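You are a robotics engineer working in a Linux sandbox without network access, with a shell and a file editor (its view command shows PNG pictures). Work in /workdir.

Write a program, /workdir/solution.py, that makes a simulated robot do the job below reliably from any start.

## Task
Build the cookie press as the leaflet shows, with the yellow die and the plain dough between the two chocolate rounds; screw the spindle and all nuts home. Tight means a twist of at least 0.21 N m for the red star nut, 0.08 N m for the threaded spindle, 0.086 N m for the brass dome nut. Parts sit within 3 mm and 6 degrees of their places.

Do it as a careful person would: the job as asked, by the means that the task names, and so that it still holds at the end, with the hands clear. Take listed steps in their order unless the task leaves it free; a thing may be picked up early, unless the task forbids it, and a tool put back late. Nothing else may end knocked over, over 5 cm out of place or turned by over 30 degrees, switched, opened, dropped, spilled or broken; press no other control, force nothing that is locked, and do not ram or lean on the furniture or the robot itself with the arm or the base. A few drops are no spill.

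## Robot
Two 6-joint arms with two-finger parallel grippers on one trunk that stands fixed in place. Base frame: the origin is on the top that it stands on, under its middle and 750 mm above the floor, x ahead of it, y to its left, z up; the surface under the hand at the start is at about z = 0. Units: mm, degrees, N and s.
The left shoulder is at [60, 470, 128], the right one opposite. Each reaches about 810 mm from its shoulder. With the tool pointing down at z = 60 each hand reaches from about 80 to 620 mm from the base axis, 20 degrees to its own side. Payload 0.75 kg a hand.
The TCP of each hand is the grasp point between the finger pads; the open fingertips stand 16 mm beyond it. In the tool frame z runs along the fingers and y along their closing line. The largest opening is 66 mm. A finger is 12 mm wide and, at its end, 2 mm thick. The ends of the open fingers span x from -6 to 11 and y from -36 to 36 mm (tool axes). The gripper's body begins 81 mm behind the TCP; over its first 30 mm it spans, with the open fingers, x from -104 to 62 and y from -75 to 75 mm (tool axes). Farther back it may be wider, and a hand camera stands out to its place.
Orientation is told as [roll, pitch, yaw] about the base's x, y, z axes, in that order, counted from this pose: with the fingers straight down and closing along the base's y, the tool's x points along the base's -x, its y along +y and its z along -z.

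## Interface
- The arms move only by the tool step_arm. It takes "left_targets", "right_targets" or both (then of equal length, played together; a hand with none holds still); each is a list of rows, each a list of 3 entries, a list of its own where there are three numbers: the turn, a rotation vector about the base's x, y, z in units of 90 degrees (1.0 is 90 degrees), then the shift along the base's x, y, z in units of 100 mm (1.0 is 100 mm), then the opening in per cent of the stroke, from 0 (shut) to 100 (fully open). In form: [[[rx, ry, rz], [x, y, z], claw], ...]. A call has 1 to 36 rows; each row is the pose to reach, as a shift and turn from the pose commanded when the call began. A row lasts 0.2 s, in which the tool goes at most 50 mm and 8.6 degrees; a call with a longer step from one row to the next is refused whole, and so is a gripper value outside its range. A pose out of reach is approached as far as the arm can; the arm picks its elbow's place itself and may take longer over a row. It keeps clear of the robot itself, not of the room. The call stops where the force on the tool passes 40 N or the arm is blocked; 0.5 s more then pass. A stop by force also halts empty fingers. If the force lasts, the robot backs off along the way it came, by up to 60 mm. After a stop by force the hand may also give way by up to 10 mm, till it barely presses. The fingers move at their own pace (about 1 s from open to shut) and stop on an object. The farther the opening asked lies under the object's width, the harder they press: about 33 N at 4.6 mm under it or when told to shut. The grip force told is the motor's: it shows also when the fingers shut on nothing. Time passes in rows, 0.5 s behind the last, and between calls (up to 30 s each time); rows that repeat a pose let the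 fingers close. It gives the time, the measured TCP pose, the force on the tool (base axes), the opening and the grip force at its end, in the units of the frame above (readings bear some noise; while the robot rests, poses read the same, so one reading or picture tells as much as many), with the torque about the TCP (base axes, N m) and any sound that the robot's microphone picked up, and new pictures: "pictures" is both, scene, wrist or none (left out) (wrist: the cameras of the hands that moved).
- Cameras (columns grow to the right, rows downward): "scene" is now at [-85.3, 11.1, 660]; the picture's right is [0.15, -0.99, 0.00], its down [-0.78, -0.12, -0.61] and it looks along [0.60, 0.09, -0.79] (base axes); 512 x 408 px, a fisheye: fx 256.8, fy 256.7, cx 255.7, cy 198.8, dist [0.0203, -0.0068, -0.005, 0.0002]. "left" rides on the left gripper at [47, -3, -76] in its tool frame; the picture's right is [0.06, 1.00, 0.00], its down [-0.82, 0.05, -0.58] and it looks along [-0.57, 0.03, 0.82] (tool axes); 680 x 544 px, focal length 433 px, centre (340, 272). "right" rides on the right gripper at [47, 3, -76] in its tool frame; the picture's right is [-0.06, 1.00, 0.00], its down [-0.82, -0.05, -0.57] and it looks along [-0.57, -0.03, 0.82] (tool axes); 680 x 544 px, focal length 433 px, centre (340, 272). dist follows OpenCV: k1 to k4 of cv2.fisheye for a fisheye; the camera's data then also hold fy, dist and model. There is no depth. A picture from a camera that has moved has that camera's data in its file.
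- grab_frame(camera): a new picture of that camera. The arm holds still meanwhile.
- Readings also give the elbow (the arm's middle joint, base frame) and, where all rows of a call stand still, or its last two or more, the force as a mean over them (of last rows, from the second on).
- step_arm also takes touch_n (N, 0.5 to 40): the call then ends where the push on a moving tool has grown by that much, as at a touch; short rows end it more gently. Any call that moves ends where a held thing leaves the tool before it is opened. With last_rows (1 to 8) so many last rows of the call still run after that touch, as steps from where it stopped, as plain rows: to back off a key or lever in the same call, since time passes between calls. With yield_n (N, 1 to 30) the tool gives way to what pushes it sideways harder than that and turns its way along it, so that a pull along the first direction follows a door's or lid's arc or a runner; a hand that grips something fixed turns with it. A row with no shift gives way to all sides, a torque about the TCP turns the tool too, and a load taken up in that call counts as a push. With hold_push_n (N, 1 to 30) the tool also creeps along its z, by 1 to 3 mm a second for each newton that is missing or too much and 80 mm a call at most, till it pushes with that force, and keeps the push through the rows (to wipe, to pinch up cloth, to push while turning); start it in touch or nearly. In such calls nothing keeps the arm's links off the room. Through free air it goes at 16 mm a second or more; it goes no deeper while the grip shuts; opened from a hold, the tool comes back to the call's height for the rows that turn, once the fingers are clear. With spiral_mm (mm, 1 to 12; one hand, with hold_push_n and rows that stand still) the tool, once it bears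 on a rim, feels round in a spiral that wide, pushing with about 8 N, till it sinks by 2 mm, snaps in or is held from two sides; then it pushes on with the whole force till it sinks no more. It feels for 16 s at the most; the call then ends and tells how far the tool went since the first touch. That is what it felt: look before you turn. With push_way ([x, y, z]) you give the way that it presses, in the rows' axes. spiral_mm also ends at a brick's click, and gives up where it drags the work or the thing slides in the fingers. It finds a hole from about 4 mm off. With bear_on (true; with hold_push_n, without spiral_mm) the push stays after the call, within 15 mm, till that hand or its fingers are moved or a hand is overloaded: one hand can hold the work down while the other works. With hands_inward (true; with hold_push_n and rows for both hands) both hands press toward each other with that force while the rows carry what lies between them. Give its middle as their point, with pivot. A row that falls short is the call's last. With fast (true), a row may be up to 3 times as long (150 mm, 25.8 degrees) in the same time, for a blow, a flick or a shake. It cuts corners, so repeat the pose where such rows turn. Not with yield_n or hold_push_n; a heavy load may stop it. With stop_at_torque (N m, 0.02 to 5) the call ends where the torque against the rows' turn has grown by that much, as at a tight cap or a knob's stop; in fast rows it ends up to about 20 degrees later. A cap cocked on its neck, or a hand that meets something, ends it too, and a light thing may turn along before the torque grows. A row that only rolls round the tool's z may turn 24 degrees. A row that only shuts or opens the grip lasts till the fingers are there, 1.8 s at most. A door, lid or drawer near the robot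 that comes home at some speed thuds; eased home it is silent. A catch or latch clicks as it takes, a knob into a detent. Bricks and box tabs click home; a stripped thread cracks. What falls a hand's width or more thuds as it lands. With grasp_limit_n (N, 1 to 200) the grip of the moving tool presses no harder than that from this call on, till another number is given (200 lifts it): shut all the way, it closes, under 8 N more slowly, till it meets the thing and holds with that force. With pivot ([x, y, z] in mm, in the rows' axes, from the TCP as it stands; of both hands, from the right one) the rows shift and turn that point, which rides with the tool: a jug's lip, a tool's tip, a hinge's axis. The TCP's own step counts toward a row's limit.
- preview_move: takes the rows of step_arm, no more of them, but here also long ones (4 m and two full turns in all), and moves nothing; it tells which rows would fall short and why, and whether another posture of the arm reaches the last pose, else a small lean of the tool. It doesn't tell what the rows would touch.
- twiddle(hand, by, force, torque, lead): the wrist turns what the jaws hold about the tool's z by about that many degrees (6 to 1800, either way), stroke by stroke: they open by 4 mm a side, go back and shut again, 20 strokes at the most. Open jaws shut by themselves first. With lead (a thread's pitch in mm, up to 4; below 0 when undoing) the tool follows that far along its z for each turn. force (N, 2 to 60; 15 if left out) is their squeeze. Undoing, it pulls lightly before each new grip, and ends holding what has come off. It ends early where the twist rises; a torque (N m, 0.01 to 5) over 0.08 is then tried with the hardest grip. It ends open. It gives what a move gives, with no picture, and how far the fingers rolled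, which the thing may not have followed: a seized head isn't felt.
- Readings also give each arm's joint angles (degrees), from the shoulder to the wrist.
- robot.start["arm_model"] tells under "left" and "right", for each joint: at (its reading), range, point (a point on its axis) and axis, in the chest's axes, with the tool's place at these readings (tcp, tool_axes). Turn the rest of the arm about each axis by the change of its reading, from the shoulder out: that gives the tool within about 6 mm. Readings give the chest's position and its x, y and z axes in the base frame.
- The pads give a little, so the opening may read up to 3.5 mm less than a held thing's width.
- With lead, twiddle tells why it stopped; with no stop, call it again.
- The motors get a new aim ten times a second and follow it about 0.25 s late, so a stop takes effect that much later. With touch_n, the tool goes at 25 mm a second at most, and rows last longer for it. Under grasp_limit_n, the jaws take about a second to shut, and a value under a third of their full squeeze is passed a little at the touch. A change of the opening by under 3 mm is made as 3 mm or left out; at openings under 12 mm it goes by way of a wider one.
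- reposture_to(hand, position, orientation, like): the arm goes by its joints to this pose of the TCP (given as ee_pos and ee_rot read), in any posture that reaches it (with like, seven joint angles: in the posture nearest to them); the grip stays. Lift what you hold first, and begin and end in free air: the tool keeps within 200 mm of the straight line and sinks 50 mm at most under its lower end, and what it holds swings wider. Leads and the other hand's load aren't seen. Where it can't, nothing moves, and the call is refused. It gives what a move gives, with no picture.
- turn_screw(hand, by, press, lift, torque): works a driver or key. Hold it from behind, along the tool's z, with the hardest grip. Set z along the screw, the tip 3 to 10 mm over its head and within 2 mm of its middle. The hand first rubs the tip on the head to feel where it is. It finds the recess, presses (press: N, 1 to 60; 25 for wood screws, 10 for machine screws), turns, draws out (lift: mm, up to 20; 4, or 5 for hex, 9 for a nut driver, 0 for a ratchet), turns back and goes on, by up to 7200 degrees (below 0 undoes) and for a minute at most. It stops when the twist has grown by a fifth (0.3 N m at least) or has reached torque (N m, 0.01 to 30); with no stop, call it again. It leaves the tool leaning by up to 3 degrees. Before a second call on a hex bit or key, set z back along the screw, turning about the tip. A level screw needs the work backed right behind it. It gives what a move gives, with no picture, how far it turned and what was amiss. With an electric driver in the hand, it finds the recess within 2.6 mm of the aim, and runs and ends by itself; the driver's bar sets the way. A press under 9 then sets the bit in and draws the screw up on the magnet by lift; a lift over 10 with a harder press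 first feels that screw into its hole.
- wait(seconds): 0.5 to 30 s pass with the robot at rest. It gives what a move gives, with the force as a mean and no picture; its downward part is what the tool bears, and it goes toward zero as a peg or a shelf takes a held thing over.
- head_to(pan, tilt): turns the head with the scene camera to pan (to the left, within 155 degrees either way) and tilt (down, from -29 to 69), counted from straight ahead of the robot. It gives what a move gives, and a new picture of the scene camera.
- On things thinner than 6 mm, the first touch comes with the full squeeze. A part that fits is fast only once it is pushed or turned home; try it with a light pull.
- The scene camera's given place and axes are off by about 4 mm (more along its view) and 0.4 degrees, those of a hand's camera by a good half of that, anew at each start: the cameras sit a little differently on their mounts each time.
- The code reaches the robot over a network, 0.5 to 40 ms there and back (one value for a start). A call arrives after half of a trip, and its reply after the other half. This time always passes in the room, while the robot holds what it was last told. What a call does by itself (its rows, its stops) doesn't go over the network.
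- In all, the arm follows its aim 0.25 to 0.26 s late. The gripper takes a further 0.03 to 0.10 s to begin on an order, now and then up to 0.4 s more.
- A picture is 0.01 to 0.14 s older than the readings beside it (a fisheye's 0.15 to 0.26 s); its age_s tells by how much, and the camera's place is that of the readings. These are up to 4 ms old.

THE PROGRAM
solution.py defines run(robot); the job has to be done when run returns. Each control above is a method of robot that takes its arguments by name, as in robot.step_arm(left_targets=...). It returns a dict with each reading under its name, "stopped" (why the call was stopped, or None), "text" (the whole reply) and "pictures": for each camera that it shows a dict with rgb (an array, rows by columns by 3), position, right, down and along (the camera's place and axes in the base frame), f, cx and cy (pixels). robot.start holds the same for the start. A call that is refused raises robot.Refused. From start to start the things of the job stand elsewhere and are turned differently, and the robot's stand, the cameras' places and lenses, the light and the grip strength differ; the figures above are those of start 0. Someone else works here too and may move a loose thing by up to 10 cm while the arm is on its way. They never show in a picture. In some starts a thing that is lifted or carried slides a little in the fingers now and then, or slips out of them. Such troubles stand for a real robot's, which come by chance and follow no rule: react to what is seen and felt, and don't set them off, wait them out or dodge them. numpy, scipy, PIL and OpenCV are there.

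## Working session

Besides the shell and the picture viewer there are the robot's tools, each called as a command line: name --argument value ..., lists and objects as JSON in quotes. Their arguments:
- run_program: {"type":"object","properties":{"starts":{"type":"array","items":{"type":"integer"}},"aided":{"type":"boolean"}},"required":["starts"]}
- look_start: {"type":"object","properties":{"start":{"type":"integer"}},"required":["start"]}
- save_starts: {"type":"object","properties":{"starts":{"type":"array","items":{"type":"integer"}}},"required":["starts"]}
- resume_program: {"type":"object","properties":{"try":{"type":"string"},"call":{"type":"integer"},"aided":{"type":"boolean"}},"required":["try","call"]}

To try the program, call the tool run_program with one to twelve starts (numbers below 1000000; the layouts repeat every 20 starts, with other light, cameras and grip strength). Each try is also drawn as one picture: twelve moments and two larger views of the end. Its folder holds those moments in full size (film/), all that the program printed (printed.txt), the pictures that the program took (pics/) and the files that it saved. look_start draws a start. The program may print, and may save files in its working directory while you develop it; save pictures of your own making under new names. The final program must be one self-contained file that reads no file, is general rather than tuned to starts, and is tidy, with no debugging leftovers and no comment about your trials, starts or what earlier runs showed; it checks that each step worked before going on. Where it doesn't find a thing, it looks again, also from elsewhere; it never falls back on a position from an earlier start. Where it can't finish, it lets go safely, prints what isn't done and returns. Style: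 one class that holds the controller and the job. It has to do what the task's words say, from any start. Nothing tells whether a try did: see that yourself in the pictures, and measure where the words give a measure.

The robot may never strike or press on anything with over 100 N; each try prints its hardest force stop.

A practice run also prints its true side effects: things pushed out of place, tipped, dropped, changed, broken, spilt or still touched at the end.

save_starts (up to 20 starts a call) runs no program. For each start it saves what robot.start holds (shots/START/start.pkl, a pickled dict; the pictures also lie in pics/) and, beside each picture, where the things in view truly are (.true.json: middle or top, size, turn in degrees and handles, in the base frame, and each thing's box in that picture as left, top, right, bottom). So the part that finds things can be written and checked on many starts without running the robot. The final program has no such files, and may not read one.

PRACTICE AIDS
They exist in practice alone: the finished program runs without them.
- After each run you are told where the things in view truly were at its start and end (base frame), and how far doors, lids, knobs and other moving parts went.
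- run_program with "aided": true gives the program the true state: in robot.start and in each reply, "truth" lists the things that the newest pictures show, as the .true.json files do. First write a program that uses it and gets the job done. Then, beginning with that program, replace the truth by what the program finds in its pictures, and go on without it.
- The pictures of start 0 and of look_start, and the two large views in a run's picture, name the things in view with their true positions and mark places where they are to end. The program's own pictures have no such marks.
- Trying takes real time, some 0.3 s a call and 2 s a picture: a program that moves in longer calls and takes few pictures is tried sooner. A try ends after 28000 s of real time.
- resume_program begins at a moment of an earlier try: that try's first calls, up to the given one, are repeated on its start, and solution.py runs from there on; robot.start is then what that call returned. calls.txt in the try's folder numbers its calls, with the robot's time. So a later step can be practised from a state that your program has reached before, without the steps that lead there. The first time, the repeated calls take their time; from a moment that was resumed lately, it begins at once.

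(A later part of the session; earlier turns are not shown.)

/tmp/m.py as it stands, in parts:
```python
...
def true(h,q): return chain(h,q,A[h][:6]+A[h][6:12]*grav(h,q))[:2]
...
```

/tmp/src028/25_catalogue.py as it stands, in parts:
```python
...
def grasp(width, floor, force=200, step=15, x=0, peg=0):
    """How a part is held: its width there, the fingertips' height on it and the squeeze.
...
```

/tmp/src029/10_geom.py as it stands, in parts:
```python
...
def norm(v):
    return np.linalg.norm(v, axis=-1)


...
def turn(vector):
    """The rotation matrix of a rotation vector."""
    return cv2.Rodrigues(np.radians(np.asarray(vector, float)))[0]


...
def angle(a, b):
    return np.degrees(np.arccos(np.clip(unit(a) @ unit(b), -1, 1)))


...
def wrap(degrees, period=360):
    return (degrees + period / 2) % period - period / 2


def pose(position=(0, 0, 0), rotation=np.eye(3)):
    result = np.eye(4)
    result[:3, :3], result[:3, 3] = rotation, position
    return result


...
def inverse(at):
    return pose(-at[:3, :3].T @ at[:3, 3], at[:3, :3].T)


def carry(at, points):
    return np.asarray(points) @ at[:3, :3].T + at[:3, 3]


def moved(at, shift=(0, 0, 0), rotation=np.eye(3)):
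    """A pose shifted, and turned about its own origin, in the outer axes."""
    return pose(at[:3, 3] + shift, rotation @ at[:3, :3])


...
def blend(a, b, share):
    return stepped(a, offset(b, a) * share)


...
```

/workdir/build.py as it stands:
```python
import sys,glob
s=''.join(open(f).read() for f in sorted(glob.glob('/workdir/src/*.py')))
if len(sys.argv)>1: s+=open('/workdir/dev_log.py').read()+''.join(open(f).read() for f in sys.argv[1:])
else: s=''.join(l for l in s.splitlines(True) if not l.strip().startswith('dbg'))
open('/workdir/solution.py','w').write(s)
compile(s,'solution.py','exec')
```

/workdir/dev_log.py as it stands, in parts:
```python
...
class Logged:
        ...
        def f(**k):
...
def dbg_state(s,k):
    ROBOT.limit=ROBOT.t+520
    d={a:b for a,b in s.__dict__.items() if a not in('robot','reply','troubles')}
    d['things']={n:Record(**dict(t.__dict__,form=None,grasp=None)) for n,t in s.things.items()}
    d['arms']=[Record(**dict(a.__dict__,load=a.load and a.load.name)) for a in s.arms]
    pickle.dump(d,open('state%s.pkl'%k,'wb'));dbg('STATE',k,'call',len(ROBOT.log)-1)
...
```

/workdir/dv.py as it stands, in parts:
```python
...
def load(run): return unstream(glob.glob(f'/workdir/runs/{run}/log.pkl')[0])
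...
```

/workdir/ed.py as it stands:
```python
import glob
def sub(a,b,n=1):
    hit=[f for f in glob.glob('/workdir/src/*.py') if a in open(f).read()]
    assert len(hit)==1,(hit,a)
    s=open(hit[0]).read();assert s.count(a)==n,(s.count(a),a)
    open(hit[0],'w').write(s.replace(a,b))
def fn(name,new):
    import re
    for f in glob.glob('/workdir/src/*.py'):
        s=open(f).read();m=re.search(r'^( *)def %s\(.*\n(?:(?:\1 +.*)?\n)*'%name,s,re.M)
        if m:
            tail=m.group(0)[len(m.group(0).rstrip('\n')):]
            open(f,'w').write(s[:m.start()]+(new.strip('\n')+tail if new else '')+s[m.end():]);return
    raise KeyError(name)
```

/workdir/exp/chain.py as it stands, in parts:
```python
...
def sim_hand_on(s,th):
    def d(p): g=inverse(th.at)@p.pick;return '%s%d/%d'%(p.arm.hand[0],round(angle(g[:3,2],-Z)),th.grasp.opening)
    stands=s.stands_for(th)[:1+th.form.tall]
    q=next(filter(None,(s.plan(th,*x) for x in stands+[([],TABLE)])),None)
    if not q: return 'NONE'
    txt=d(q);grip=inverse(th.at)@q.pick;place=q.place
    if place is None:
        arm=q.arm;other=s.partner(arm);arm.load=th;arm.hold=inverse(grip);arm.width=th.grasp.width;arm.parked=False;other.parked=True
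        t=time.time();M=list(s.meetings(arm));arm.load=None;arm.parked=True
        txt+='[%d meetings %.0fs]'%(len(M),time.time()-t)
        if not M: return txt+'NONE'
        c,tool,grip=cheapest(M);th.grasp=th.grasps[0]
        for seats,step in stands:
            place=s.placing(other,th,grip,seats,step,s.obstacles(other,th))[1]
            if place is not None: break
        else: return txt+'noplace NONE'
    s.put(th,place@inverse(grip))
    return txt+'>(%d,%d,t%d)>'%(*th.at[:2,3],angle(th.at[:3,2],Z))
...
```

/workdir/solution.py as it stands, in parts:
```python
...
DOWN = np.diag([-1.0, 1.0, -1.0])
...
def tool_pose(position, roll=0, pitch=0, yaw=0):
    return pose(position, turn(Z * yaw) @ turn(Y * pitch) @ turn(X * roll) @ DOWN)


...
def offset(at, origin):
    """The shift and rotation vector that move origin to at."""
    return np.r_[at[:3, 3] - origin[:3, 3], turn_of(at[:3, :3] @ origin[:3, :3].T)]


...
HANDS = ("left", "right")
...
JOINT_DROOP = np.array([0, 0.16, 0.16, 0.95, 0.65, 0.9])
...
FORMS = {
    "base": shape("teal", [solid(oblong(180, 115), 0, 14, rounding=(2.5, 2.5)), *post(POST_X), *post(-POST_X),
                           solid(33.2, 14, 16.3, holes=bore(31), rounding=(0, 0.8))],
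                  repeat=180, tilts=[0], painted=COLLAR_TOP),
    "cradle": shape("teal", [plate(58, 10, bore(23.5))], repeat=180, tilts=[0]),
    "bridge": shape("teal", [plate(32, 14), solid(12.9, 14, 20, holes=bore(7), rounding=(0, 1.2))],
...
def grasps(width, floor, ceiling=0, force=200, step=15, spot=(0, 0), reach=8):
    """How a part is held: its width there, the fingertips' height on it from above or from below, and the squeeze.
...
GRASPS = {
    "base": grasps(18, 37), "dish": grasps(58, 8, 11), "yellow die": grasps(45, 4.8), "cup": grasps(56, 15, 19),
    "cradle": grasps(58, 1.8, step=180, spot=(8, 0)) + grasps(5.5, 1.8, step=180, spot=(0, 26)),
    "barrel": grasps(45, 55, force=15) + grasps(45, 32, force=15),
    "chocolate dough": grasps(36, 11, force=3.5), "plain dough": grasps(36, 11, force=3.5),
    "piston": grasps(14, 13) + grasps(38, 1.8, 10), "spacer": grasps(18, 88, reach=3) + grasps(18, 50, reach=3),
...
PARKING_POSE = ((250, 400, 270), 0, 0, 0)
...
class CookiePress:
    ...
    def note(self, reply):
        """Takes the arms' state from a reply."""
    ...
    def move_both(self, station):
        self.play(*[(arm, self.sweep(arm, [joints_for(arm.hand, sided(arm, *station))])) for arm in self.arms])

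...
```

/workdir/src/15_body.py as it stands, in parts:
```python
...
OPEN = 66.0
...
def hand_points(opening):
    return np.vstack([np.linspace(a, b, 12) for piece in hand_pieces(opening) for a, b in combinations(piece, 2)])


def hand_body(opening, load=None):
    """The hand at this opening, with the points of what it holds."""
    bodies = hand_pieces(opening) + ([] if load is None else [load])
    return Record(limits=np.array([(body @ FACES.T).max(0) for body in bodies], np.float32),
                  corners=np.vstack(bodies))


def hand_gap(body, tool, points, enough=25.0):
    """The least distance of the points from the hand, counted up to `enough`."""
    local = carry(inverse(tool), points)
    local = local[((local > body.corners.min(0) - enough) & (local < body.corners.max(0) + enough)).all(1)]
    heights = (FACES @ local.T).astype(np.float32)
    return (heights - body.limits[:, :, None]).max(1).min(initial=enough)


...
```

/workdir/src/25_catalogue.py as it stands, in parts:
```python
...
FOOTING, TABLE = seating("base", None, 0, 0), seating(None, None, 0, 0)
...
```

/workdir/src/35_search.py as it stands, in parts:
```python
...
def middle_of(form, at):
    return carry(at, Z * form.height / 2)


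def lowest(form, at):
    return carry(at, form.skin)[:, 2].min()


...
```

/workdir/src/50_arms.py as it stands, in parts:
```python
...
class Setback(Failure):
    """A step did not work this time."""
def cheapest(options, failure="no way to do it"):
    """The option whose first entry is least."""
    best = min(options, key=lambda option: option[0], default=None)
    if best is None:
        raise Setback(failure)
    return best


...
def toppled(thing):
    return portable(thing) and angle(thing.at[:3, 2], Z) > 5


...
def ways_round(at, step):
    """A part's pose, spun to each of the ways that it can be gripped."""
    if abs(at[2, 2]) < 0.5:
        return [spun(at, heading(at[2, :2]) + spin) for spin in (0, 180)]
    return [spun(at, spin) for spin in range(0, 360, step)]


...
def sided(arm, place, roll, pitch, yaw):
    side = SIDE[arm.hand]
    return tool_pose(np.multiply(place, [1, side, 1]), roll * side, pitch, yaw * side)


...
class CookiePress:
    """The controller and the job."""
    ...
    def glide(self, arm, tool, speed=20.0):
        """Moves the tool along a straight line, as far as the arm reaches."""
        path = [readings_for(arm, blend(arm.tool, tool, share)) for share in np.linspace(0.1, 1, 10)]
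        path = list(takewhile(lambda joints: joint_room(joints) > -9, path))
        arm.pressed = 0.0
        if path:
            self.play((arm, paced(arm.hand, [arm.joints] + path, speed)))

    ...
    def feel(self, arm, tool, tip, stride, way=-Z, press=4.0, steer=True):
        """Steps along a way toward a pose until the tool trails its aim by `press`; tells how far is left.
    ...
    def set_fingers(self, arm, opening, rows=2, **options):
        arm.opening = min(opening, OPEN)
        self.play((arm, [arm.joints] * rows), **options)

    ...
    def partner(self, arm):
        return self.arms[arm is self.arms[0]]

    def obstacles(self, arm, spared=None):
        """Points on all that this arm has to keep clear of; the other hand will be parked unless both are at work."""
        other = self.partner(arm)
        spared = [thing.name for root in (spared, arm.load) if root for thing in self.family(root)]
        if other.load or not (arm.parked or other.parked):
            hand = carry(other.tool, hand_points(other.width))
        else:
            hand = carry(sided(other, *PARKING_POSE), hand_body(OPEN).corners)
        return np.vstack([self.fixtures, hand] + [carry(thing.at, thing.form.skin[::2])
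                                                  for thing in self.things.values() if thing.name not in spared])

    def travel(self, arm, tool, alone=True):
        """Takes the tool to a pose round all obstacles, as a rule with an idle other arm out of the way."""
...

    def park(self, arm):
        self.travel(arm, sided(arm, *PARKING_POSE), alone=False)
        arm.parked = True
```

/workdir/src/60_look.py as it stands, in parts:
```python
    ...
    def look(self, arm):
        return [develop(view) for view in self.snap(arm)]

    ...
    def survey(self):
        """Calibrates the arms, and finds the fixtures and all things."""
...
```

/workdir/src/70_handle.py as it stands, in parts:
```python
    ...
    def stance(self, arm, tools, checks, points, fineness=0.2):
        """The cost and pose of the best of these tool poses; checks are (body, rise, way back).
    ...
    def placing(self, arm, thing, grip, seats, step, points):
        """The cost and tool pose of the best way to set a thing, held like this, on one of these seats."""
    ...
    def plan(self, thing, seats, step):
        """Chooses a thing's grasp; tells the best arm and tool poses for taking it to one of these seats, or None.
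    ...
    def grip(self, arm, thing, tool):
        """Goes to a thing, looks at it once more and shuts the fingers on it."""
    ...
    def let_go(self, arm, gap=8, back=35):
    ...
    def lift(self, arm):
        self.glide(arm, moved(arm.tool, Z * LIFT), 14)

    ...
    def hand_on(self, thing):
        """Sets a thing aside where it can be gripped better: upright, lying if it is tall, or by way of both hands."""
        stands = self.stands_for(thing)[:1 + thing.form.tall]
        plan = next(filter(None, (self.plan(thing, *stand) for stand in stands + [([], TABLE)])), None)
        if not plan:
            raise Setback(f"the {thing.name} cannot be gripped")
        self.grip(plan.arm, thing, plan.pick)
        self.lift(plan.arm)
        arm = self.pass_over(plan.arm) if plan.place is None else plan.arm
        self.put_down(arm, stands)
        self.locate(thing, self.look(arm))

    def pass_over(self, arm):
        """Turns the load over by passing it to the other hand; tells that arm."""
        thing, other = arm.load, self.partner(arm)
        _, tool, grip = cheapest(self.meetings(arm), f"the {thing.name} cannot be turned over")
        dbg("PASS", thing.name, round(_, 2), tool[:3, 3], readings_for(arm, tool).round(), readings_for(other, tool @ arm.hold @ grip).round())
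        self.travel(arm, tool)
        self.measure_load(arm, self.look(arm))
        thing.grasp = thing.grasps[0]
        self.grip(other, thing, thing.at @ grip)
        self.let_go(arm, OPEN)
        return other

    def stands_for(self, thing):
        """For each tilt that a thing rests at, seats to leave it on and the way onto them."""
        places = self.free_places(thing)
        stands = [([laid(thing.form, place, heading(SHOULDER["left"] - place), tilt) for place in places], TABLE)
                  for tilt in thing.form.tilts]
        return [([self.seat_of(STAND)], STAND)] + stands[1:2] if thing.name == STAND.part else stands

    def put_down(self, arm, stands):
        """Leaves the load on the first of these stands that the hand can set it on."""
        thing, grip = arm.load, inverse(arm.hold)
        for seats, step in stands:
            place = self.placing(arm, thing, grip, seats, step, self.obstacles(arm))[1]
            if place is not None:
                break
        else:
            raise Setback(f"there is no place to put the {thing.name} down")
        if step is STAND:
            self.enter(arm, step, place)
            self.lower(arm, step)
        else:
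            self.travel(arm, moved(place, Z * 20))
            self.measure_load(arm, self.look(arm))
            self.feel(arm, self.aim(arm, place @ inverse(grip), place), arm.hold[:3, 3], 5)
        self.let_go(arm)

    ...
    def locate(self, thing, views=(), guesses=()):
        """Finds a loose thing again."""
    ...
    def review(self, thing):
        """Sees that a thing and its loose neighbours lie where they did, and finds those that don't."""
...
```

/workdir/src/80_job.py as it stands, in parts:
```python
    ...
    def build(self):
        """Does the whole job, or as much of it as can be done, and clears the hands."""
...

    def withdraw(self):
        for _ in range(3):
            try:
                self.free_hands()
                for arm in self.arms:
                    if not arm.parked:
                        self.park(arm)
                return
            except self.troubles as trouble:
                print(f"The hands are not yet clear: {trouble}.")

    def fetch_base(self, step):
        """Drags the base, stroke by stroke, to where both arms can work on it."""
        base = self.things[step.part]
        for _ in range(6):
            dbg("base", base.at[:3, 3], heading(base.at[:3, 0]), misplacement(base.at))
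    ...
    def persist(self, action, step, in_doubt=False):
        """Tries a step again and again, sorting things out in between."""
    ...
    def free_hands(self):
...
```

```bash
cd /workdir && cat > exp/drop.py <<'E'
WORD={'yellow die':'yellow','cup':'cup','dish':'dish','cradle':'cradle','barrel':'barrel','chocolate dough':'chocolate','plain dough':'plain','piston':'piston','spacer':'spacer tube','bridge':'bridge','star nut':'star nut','spindle':'threaded','hand grip':'hand grip','dome nut':'dome'}
def report(s,th,tag):
    dbg('CHECK',tag,th.name,middle_of(th.form,th.at).round(),angle(th.at[:3,2],Z).round(),[(t['centre'],t['tilt']) for t in s.reply.get('truth') or [] if WORD[th.name.rstrip(' 12')] in t['name']])
def take(s,th):
    s.review(th)
    p=s.plan(th,[],TABLE)
    if not p: raise Setback('no lift plan')
    s.grip(p.arm,th,p.pick);s.lift(p.arm)
    return p.arm
def right(s,th):
    for _ in range(2):
        if toppled(th):
            try:
                s.hand_on(th);report(s,th,'righted')
            except s.troubles as e:
                dbg('SETBACK righting',th.name,e);s.free_hands();s.locate(th);report(s,th,'again')
def drop(s,th):
    arm=take(s,th);r=s.dice
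    s.glide(arm,moved(arm.tool,Z*r.uniform(0,60)))
    goal=moved(arm.tool,[*r.uniform(-15,15,2),30],turn(arm.tool[:3,1]*r.uniform(-40,40)))
    s.glide(arm,blend(arm.tool,goal,.8))
    arm.load=None;arm.opening=min(OPEN,th.grasp.width+8)
    with suppress(Setback): s.glide(arm,goal,8)
    s.set_fingers(arm,arm.opening)
    s.free_hands();s.locate(th);report(s,th,'dropped')
    right(s,th)
def flip(s,th):
    global grip_pose
    arm=take(s,th);keep=grip_pose;meet=s.meetings
    def meetings(arm):
        global grip_pose
        grip_pose=lambda h,p,pad=3.:keep(h,wrap(p+180),pad)
        try: return list(meet(arm))
        finally: grip_pose=keep
    stands=s.stands_for(th)
    s.meetings=meetings
    try: arm=s.pass_over(arm)
    finally: del s.meetings
    s.put_down(arm,stands[-1:]);s.locate(th,s.look(arm));report(s,th,'flipped')
    right(s,th)
PLANS={1:'F dish,D yellow die,D cup,D barrel,D piston,D spacer 1,D star nut 1,D hand grip,D dome nut,D plain dough,D bridge,D cradle',
       2:'F cup,D dish,D cradle,D chocolate dough 1,D piston,D bridge,D star nut 2,D spindle,D dome nut,D barrel,D spacer 1',
       4:'F star nut 1,D cup,D barrel,D spacer 2,D spindle,D dish,D plain dough,D hand grip,D piston,F bridge,D dome nut',
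       6:'F dome nut,D spacer 1,D bridge,D yellow die,D chocolate dough 2,D piston,D cup,D star nut 1,D spindle,D barrel,D dish'}
def main(robot):
    s=CookiePress(robot)
    c=[t['centre'][:2] for t in robot.start['truth'] if 'base' in t['name']][0]
    k=[k for k,v in BASES.items() if norm(np.subtract(v,c))<3]
    if not k: return s.build()
    s.survey();s.dice=np.random.default_rng(k[0])
    dbg_state(s,-1);s.persist(s.fetch_base,FOOTING)
    for i,job in enumerate(PLANS[k[0]].split(',')):
        if robot.t>1900: break
        dbg_state(s,100+i);dbg('JOB',job)
        try: (flip if job[0]=='F' else drop)(s,s.things[job[2:]])
        except (Failure,robot.Refused,RuntimeError) as e:
            dbg('SETBACK job',job,e);robot.limit=robot.t+200
            try: s.free_hands()
            except s.troubles as e: dbg('SETBACK free',e)
    s.withdraw()
E
./py - <<'E'
import pickle
B={n:[t['centre'][:2] for t in __import__('json').load(open(f'/workdir/shots/{n}/pics/000_scene.true.json')) if 'base' in t['name']][0] for n in (1,2,4,6)} if False else None
import json
B={}
for n in (1,2,4,6):
    j=json.load(open(f'/workdir/shots/{n}/pics/000_scene.true.json'))
    j=j if isinstance(j,list) else j.get('things') or list(j.values())[0]
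    B[n]=[t['centre'][:2] for t in j if 'base' in t['name']][0]
print(B);open('/workdir/exp/drop.py','a').write(f'BASES={B}\n')
E
cat fake.py | head -60; cat exp/dry.py
```

```text
{1: [418.0, 47.0], 2: [337.0, 51.0], 4: [293.0, 198.0], 6: [347.0, 13.0]}
import sys,pickle,os,numpy as np
sys.path.insert(0,'/workdir')
import solution as S
from scipy.spatial.transform import Rotation as Rot
class Fake:
    class Refused(Exception):pass
    def __init__(s,n):
        s.start=pickle.load(open(f'/workdir/shots/{n}/start.pkl','rb'));s.L=dict(s.start)
    def step_arm(s,**k):
        L=dict(s.L)
        for h in('left','right'):
            if h+'_targets' in k:
                assert len(k[h+'_targets'])<=36
                T0=T1=S.tool_pose(L[h+'_ee_pos'],*L[h+'_ee_rot'])
                for r in k[h+'_targets']:
                    T=S.moved(T0,100*np.array(r[1]),S.turn(90*np.array(r[0])));d=S.offset(T,T1);T1=T
                    assert S.norm(d[:3])<50 and S.norm(d[3:])<8.6,d
                L[h+'_ee_pos']=T[:3,3].round(1).tolist();L[h+'_ee_rot']=Rot.from_matrix(T[:3,:3]@S.DOWN).as_euler('xyz',degrees=True).round(1).tolist()
                n=len(k[h+'_targets']);L[h+'_gripper_width']=r[2]*.66 or L[h+'_gripper_width']-(14 if L[h+'_gripper_width']<65 else 10)
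        L['time_s']+=.5+.2*n
        s.L=L;return L
    def __getattr__(s,n): return lambda **k:s.L
os.chdir('/tmp');S.run(Fake(int(sys.argv[1])))
def main(robot):
    global polish
    import sys
    n=int(sys.argv[1]);s=CookiePress(robot);F=pickle.load(open(f'/tmp/w{n}.pkl','rb'));s.fixtures=np.vstack(F);s.leaflet=F[1]
    for o in pickle.load(open('/tmp/det.pkl','rb'))[n]:
        k=o[0];names=[x.part for x in LEAFLET if x.part.startswith(k) and x.part not in s.things] or [k];at=o[6].copy();at[2,3]-=wrap(lowest(FORMS[k],at),10)*(angle(at[:3,2],Z)<2)
        s.things[names[0]]=Record(name=names[0],form=FORMS[k],grasp=GRASPS.get(k),at=at,parent=None)
    polish=lambda v,f,at,*a,**k:(1,at);CookiePress.search=lambda *a:True
    s.move_both(PARKING_POSE);s.fetch_base(FOOTING);dbg_state(s,0)
    s.screw=lambda *a:0
    for st in LEAFLET: s.fit_part(st)
```

```bash
cd /workdir && python build.py exp/drop.py && cat > exp/dry.py <<'E'
# dry run of the dev build with a perfect fake robot and blind vision:  ./py exp/dry.py RUN STATE 'code'
import sys,pickle,os,numpy as np
sys.path.insert(0,'/workdir')
import solution as S
from solution import *
from scipy.spatial.transform import Rotation as Rot
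class Fake:
    class Refused(Exception):pass
    def __init__(f): f.start=pickle.load(open('/workdir/shots/7/start.pkl','rb'));f.L=dict(f.start);f.w=30
    def step_arm(f,**k):
        L=dict(f.L)
        for h in HANDS:
            if h+'_targets' in k:
                assert len(k[h+'_targets'])<=36
                T0=T1=tool_pose(L[h+'_ee_pos'],*L[h+'_ee_rot'])
                for r in k[h+'_targets']:
                    T=moved(T0,100*np.array(r[1]),turn(90*np.array(r[0])));d=offset(T,T1);T1=T
                    assert k.get('fast') or norm(d[:3])<50 and norm(d[3:])<8.6,d
                L[h+'_ee_pos']=T[:3,3].tolist();L[h+'_ee_rot']=Rot.from_matrix(T[:3,:3]@DOWN).as_euler('xyz',degrees=True).tolist()
                n=len(k[h+'_targets']);L[h+'_gripper_width']=r[2]*.66 or (f.w if 'grasp_limit_n' in k else L[h+'_gripper_width'])
        L['time_s']+=.5+.2*n;L['pictures']=f.start['pictures'] if 'pictures' in k else None;L['text']=''
        f.L=L;return L
os.chdir('/tmp');np.set_printoptions(suppress=True,precision=2,linewidth=200)
S.JOINT_DROOP=0*JOINT_DROOP;S.friction_play=lambda *a:np.zeros(6)
F=Fake();S.ROBOT=R=Logged(F);R.slim=lambda r:0;s=CookiePress(R)
s.__dict__.update(pickle.load(open(f'/workdir/runs/{sys.argv[1]}/state{sys.argv[2]}.pkl','rb')))
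for n,t in s.things.items(): k=n.rstrip(' 12');t.form=FORMS[k];t.grasps=GRASPS.get(k,[None]);t.grasp=t.grasps[0]
s.note(F.start);s.move_both(PARKING_POSE)
S.polish=lambda v,f,at,*a,**k:(1,at);S.evidence=lambda *a:1;S.ribbing=lambda *a:1;S.fit=lambda v,f,at,*a,**k:at;CookiePress.search=lambda *a,**k:True
_c=s.close_on
def c(arm,th,tool): F.w=th.grasp.width;_c(arm,th,tool)
s.close_on=c;T=s.things
try: exec(sys.argv[3])
finally: os.system('grep -v "feel\|settle\|trim\|option\|review\|fit " /tmp/log.txt | tail -40 | cut -c1-200')
E
time ./py exp/dry.py 029_start21 R 's.persist(s.fetch_base,FOOTING);flip(s,T["dish"]);drop(s,T["cup"]);s.withdraw()' 2>&1 | grep -v Warn
```

```text
  finally: os.system('grep -v "feel\|settle\|trim\|option\|review\|fit " /tmp/log.txt | tail -40 | cut -c1-200')
[1 3s] base [418.23  45.83  -0.85] 78.49019627281439 127.02332204345555
[1 3s] stroke 59 left [-28.  27.  15. -75.  46. 118.] [-310.89  -75.79    0.  ] [183.17  21.87  -0.86] 170.20643314299866
[1 3s] travel left 18 1 [-24.  21.  18. -71.  50. 117.]
[9 14s] gripped base 18 0.1
[39 42s] travel left 18 1 [-54. -11.  38. -28.  45.  65.]
[41 45s] travel left 18 1 [-82.   0.  13.   6.  69. -26.]
[43 49s] travel left 18 1 [-88. -10.  27.  22.  51. -41.]
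[45 51s] travel left 18 1 [-88. -10.  27.  22.  51. -41.]
[47 52s] base [183.1   21.77  -0.86] 170.20643314299875 35.40127478308428
[47 52s] stroke 5 left [-50.  46. -21. -48.  91. 124.] [-20.39  56.43   0.  ] [162.76  56.11  -0.86] -169.91174254197279
[47 52s] travel left 18 2 [-46.  46. -28. -47.  97. 122.]
[55 64s] gripped base 18 0.1
[63 73s] travel left 18 2 [-60.  17. -11.  -8.  87. 110.]
[65 77s] travel left 18 1 [-48.  28. -15. -25.  93. 123.]
[67 79s] travel left 18 1 [-52.  23. -16. -26.  97. 117.]
[69 81s] travel left 18 1 [-52.  23. -16. -26.  97. 117.]
[71 83s] base [162.67  55.94  -0.86] -169.91174254197279 1.1679863740408707
[71 83s] travel left 18 1 [-46.  31. -22. -28.  71.  77.]
[73 86s] travel left 18 1 [-21. -29.  20.   1. 100. -18.]
[74 90s] travel right 18 1 [55. 20.  1. -1. 68. -3.]
[82 99s] gripped dish 58 0.0
[83 101s] PASS dish 1.89 [231.84 -44.16 134.48] [  83.   15.   45. -140.   63.  -24.] [-47.  42.  -3. -94.  89.  34.]
[83 101s] travel right 18 2 [  83.   15.   45. -140.   63.  -24.]
[85 108s] travel left 18 1 [-41.  42.  -3. -91.  94.  34.]
[98 123s] gripped dish 58 0.1
[100 125s] travel right 18 2 [ 21. -29.  20.  -1.  99.  23.]
[102 134s] travel left 18 2 [-53.  27.  -1.   1.  65.  -2.]
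[111 146s] travel left 18 1 [-51.  21. -10.  -9.  80. -80.]
[113 150s] locate dish 1.0
[113 150s] CHECK flipped dish [335. 105.   8.] 180.0 []
[113 150s] travel left 18 1 [-53.  34. -18.   0.  84.  -2.]
[121 160s] gripped dish 58 0.1
[122 162s] PASS dish 1.85 [355.13 -95.9  155.17] [-49.  37. -13. -87.  50.  24.] [ 29.  12.  38. 107.  62.  35.]
[122 162s] travel left 18 1 [-49.  37. -13. -87.  50.  24.]
[124 166s] travel right 18 1 [ 21.   8.  42. 101.  67.  36.]
[135 179s] gripped dish 58 0.0
[137 182s] SETBACK righting dish there is no place to put the dish down
Traceback (most recent call last):
  File "/workdir/solution.py", line 2193, in right
    s.hand_on(th);report(s,th,'righted')
    ~~~~~~~~~^^^^
  File "/workdir/solution.py", line 1790, in hand_on
    self.put_down(arm, stands)
    ~~~~~~~~~~~~~^^^^^^^^^^^^^
  File "/workdir/solution.py", line 1820, in put_down
    raise Setback(f"there is no place to put the {thing.name} down")
solution.Setback: there is no place to put the dish down

During handling of the above exception, another exception occurred:

Traceback (most recent call last):
  File "/workdir/exp/dry.py", line 33, in <module>
    try: exec(sys.argv[3])
         ~~~~^^^^^^^^^^^^^
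  File "<string>", line 1, in <module>
  File "/workdir/solution.py", line 2219, in flip
    right(s,th)
    ~~~~~^^^^^^
  File "/workdir/solution.py", line 2195, in right
    dbg('SETBACK righting',th.name,e);s.free_hands();s.locate(th);report(s,th,'again')
                                      ~~~~~~~~~~~~^^
  File "/workdir/solution.py", line 1997, in free_hands
    self.put_down(arm, sorted(self.stands_for(arm.load), key=lambda stand: stand[1] is STAND))
    ~~~~~~~~~~~~~^^^^^^^^^^^^^^^^^^^^^^^^^^^^^^^^^^^^^^^^^^^^^^^^^^^^^^^^^^^^^^^^^^^^^^^^^^^^^
  File "/workdir/solution.py", line 1820, in put_down
    raise Setback(f"there is no place to put the {thing.name} down")
solution.Setback: there is no place to put the dish down
real	0m36.585s
user	0m36.333s
sys	0m0.245s
```

```bash
cd /workdir && cat > /tmp/e.py <<'E'
from ed import *
sub('''        thing, grip = arm.load, inverse(arm.hold)
        for seats, step in stands:''','''        thing, grip = arm.load, inverse(arm.hold)
        self.park(self.partner(arm))
        for seats, step in stands:''')
sub('''        other = self.partner(arm)
        if alone and not (other.parked or other.load):
            self.park(other)
''','''        if alone:
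            self.park(self.partner(arm))
''')
fn('park','''    def park(self, arm):
        """Takes an arm out of the way, unless it holds something."""
        if not (arm.parked or arm.load):
            self.travel(arm, sided(arm, *PARKING_POSE), alone=False)
            arm.parked = True
''')
sub('''                    if not arm.parked:
                        self.park(arm)
''','''                    self.park(arm)
''')
E
./py /tmp/e.py && python build.py exp/drop.py && sed -i 's/grep -v "feel\\|settle\\|trim\\|option\\|review\\|fit "/grep -Ev "feel|settle|trim|option|review|fit |travel"/' exp/dry.py && time ./py exp/dry.py 029_start21 R 's.persist(s.fetch_base,FOOTING);flip(s,T["dish"]);drop(s,T["cup"]);flip(s,T["dome nut"]);flip(s,T["star nut 1"]);flip(s,T["cup"]);flip(s,T["bridge"]);drop(s,T["spindle"]);s.withdraw()' 2>&1 | grep -v Warn; grep -n -A8 "def park" src/50_arms.py
```

```text
[188 254s] CHECK righted cup [215. -45.  15.] 0.0 []
[198 267s] gripped dome nut 25 0.0
[199 269s] PASS dome nut 1.79 [ 237.55 -105.09  122.17] [  88.   18.   52. -128.   79.   28.] [-53.  40. -15. -79.  67. -14.]
[211 287s] gripped dome nut 25 0.1
[225 314s] locate dome nut 1.0
[225 314s] CHECK flipped dome nut [170. 165.  11.] 180.0 []
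[233 325s] gripped dome nut 25 0.1
[234 327s] PASS dome nut 1.91 [350.74   5.34 172.84] [ -39.   29.   11. -109.   71.  -23.] [ 38.  23.  11.  96.  63. -49.]
[247 348s] gripped dome nut 25 0.0
[261 369s] locate dome nut 1.0
[261 369s] CHECK righted dome nut [125. -45.  11.] 0.0 []
[272 387s] gripped star nut 1 28 0.1
[273 388s] PASS star nut 1 1.85 [326.99  83.87 125.84] [-31.  34.  18. -98.  91.  26.] [ 48.  34.   3. 103.  58. 114.]
[286 410s] gripped star nut 1 28 0.0
[300 435s] locate star nut 1 1.0
[300 435s] CHECK flipped star nut 1 [290. -15.   9.] 180.0 []
[308 448s] gripped star nut 1 28 0.1
[309 449s] PASS star nut 1 1.94 [ 283.85 -103.53  156.49] [ -54.   35.   -1. -108.   54.  -32.] [ 30.  13.  45. 110.  79. -46.]
[319 466s] gripped star nut 1 28 0.0
[333 489s] locate star nut 1 1.0
[333 489s] CHECK righted star nut 1 [290. -15.   8.] 0.0 []
[344 505s] gripped cup 56 0.1
[345 507s] PASS cup 2.05 [348.46 107.56 179.54] [ -32.   11.   39. -121.   66.  -21.] [ 49.  35.  -3. 114.  56. -32.]
[360 529s] gripped cup 56 0.0
[374 553s] locate cup 1.0
[374 553s] CHECK flipped cup [230. -45.  15.] 180.0 []
[383 567s] gripped cup 56 0.1
[384 568s] PASS cup 1.86 [352.96 -67.31 138.74] [-49.  30.  -1. -89.  40. -39.] [ 28.  35.  17. 101.  91. -84.]
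[398 589s] gripped cup 56 0.0
[412 610s] locate cup 1.0
[412 610s] CHECK righted cup [200. -60.  15.] 0.0 []
[423 625s] gripped bridge 32 0.1
[424 627s] PASS bridge 1.95 [255.16  14.74 153.64] [-44.  42. -11. -81. 101. -62.] [ 89.  12.  24. -90.  47. -53.]
[434 647s] gripped bridge 32 0.0
[450 680s] locate bridge 1.0
[450 680s] CHECK flipped bridge [110. 165.  10.] 180.0 []
[458 690s] gripped bridge 32 0.1
[459 691s] PASS bridge 1.9 [ 318.34 -102.38  170.16] [-72.  26.  -8.  50.  26. -34.] [25. 24. 17. 85. 93. 33.]
[469 710s] gripped bridge 32 0.0
[472 716s] SETBACK righting bridge no free way for the arm
Traceback (most recent call last):
  File "/workdir/solution.py", line 2194, in right
    s.hand_on(th);report(s,th,'righted')
    ~~~~~~~~~^^^^
  File "/workdir/solution.py", line 1791, in hand_on
    self.put_down(arm, stands)
    ~~~~~~~~~~~~~^^^^^^^^^^^^^
  File "/workdir/solution.py", line 1827, in put_down
    self.travel(arm, moved(place, Z * 20))
    ~~~~~~~~~~~^^^^^^^^^^^^^^^^^^^^^^^^^^^
  File "/workdir/solution.py", line 1335, in travel
    raise Setback("no free way for the arm")
solution.Setback: no free way for the arm

During handling of the above exception, another exception occurred:

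Traceback (most recent call last):
  File "/workdir/exp/dry.py", line 33, in <module>
    try: exec(sys.argv[3])
         ~~~~^^^^^^^^^^^^^
  File "<string>", line 1, in <module>
  File "/workdir/solution.py", line 2220, in flip
    right(s,th)
    ~~~~~^^^^^^
  File "/workdir/solution.py", line 2196, in right
    dbg('SETBACK righting',th.name,e);s.free_hands();s.locate(th);report(s,th,'again')
                                      ~~~~~~~~~~~~^^
  File "/workdir/solution.py", line 1998, in free_hands
    self.put_down(arm, sorted(self.stands_for(arm.load), key=lambda stand: stand[1] is STAND))
    ~~~~~~~~~~~~~^^^^^^^^^^^^^^^^^^^^^^^^^^^^^^^^^^^^^^^^^^^^^^^^^^^^^^^^^^^^^^^^^^^^^^^^^^^^^
  File "/workdir/solution.py", line 1827, in put_down
    self.travel(arm, moved(place, Z * 20))
    ~~~~~~~~~~~^^^^^^^^^^^^^^^^^^^^^^^^^^^
  File "/workdir/solution.py", line 1335, in travel
    raise Setback("no free way for the arm")
solution.Setback: no free way for the arm
296:    def park(self, arm):
297-        """Takes an arm out of the way, unless it holds something."""
298-        if not (arm.parked or arm.load):
299-            self.travel(arm, sided(arm, *PARKING_POSE), alone=False)
300-            arm.parked = True
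301-
real	2m9.423s
user	2m8.808s
sys	0m0.744s
```

```bash
cd /workdir; time ./py exp/dry.py 029_start21 11 '
b=T["bridge"]
for a in s.arms:a.parked=True
for i in range(4):
  try: flip(s,b)
  except Setback as e:
    arm=[a for a in s.arms if a.load][0];P=s.obstacles(arm);body=hand_body(arm.width,carry(arm.hold,b.form.skin))
    print(e,arm.hand,arm.joints,arm_gap(arm,body,arm.joints,P),b.at)
    for seats,step in s.stands_for(b):
        p=s.placing(arm,b,inverse(arm.hold),seats,step,P)[1]
        if p is not None: q=readings_for(arm,moved(p,Z*20));print(p[:3,3],q,arm_gap(arm,body,q,P))
    break
' 2>&1 | grep -v Warn
```

```text
[11 15s] gripped bridge 32 0.1
[12 16s] PASS bridge 1.85 [ 320.97 -142.6   137.35] [ -60.   41.   -4. -142.   46.  -24.] [23.  1. 39. 79. 58. 57.]
[22 35s] gripped bridge 32 0.0
[36 59s] locate bridge 1.0
[36 59s] CHECK flipped bridge [365.  45.  10.] 180.0 []
[45 74s] gripped bridge 32 0.1
[46 76s] PASS bridge 1.95 [ 357.78 -107.87  155.45] [-52.  35. -17. -68.  40.  86.] [ 25.  16.  39. 113.  75.  37.]
[60 95s] gripped bridge 32 0.0
[74 119s] locate bridge 1.0
[74 119s] CHECK righted bridge [365.  45.  10.] 0.0 []
[85 135s] gripped bridge 32 0.1
[86 137s] PASS bridge 1.97 [334.92 -55.83 159.03] [ -48.   37.    7. -126.   69.  -26.] [ 38.   9.  38. 118.  54.  32.]
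[99 158s] gripped bridge 32 0.0
there is no place to put the bridge down right [ 37.47   8.74  38.49 117.99  54.23  31.82] 25.0 [[ -0.11   0.99   0.12 332.46]
 [  0.17  -0.1    0.98 -73.35]
 [  0.98   0.13  -0.16 164.93]
 [  0.     0.     0.     1.  ]]
real	0m24.407s
user	0m24.178s
sys	0m0.256s
```

```bash
cd /workdir && cat > /tmp/e.py <<'E'
from ed import *
fn('meetings','''    def meetings(self, arm, stand):
        """Ways for the other hand to take the load on to a stand: cost, the giver's tool pose and the taker's grip."""
        thing, other, giver = arm.load, self.partner(arm), hand_points(arm.width)
        hold, around = thing.grasp, (self.obstacles(arm), self.obstacles(other, thing))
        grips = [way @ grip_pose(hold, pitch) for way in ways_round(pose(), hold.step) for pitch in (-25, 0, 25)]
        gaps = [hand_gap(hand_body(hold.width), arm.hold @ grip, giver) for grip in grips]
        grips = [grip for grip, gap in zip(grips, gaps)
                 if gap > max(1, 0.8 * max(gaps)) and self.placing(other, thing, grip, *stand, around[0])[0] < 3]
        checks = [(hand_body(OPEN), 0, back) for back in (0, 45)]
        loaded = [(hand_body(OPEN, carry(arm.hold, thing.form.skin)), 0, 0)]
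        for station in self.dice.uniform((180, -150, 120, -180, -90, -180), (380, 150, 350, 180, 90, 180), (2000, 6)):
            giving, tool = self.stance(arm, [tool_pose(station[:3], *station[3:])], loaded + checks, around[0])
            if tool is not None:
                taking, take = self.stance(other, [tool @ arm.hold @ grip for grip in grips], checks, around[1])
                if take is not None:
                    yield giving + taking + station[2] / 200, tool, inverse(tool @ arm.hold) @ take
''')
sub('''    def pass_over(self, arm):''','''    def pass_over(self, arm, stand):''')
sub('''        _, tool, grip = cheapest(self.meetings(arm), f''','''        thing.grasp = thing.grasps[0]
        _, tool, grip = cheapest(self.meetings(arm, stand), f''')
sub('''        thing.grasp = thing.grasps[0]
        self.grip(other''','''        self.grip(other''')
sub('self.pass_over(plan.arm)','self.pass_over(plan.arm, stands[0])')
fn('withdraw','''    def withdraw(self):
        """Frees and parks the hands; a load that finds no stand is lowered where it is until it rests."""
        for attempt in range(4):
            try:
                for arm in self.arms:
                    if arm.load and attempt > 1:
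                        self.feel(arm, moved(arm.tool, -Z * lowest(arm.load.form, arm.load.at)), arm.hold[:3, 3], 5)
                        self.let_go(arm)
                self.free_hands()
                for arm in self.arms:
                    self.park(arm)
                return
            except self.troubles as trouble:
                print(f"The hands are not yet clear: {trouble}.")
''')
E
./py /tmp/e.py && sed -i 's/def meetings(arm):/def meetings(arm,stand):/; s/list(meet(arm))/list(meet(arm,stand))/; s/s.pass_over(arm)/s.pass_over(arm,stands[-1])/' exp/drop.py && sed -i 's/M=list(s.meetings(arm))/th.grasp=th.grasps[0];M=list(s.meetings(arm,stands[0]))/' exp/chain.py && python build.py exp/drop.py && time ./py exp/dry.py 029_start21 11 '
b=T["bridge"]
for a in s.arms:a.parked=True
for i in range(3): flip(s,b)
drop(s,T["spindle"]);s.withdraw()
' 2>&1 | grep -v Warn | grep -v "gripped\|locate"
```

```text
[12 16s] PASS bridge 1.92 [ 320.97 -142.6   137.35] [ -60.   41.   -4. -142.   46.  -24.] [23.  1. 39. 79. 58. 57.]
[36 59s] CHECK flipped bridge [365.  45.  10.] 180.0 []
[46 76s] PASS bridge 2.02 [ 357.78 -107.87  155.45] [-52.  35. -17. -68.  40.  86.] [ 25.  16.  39. 113.  75.  37.]
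[74 119s] CHECK righted bridge [365.  45.  10.] 0.0 []
[86 137s] PASS bridge 2.05 [334.92 -55.83 159.03] [ -48.   37.    7. -126.   69.  -26.] [43.  0. 29. 72. 31. 81.]
[110 178s] CHECK flipped bridge [365.  45.  10.] 180.0 []
[120 194s] PASS bridge 1.99 [ 334.39 -108.75  141.62] [ -53.   50.   -7. -138.   73.   55.] [ 23.  22.  17.  79.  79. -21.]
[147 240s] CHECK righted bridge [365.  45.  10.] 0.0 []
[159 257s] PASS bridge 1.97 [ 358.4  -108.85  142.95] [ -57.   33.    0. -132.   29.  -30.] [22. 18. 26. 87. 72. 45.]
[186 299s] CHECK flipped bridge [365.  45.  10.] 180.0 []
[196 316s] PASS bridge 1.95 [320.39  30.94 124.12] [-42.  19.  21. -93.  51. 121.] [ 49.  23.  28. 133.  56.  36.]
[224 359s] CHECK righted bridge [365.  45.  10.] 0.0 []
[246 389s] CHECK dropped spindle [380. 222. 145.] 72.0 []
[268 418s] entered spindle 5.8 [ 0.2  -0.31 18.24  0.47  0.44  0.34]
[271 421s] lowered spindle [ 0.2  -0.31  0.34  0.46  0.44  0.  ]
[276 426s] CHECK righted spindle [482. 277.  53.] 0.0 []
real	0m50.484s
user	0m50.119s
sys	0m0.409s
```

```bash
cd /workdir && rm -rf /tmp/src030 && cp -r src /tmp/src030 && python build.py exp/drop.py
```

```text
(no output)
```

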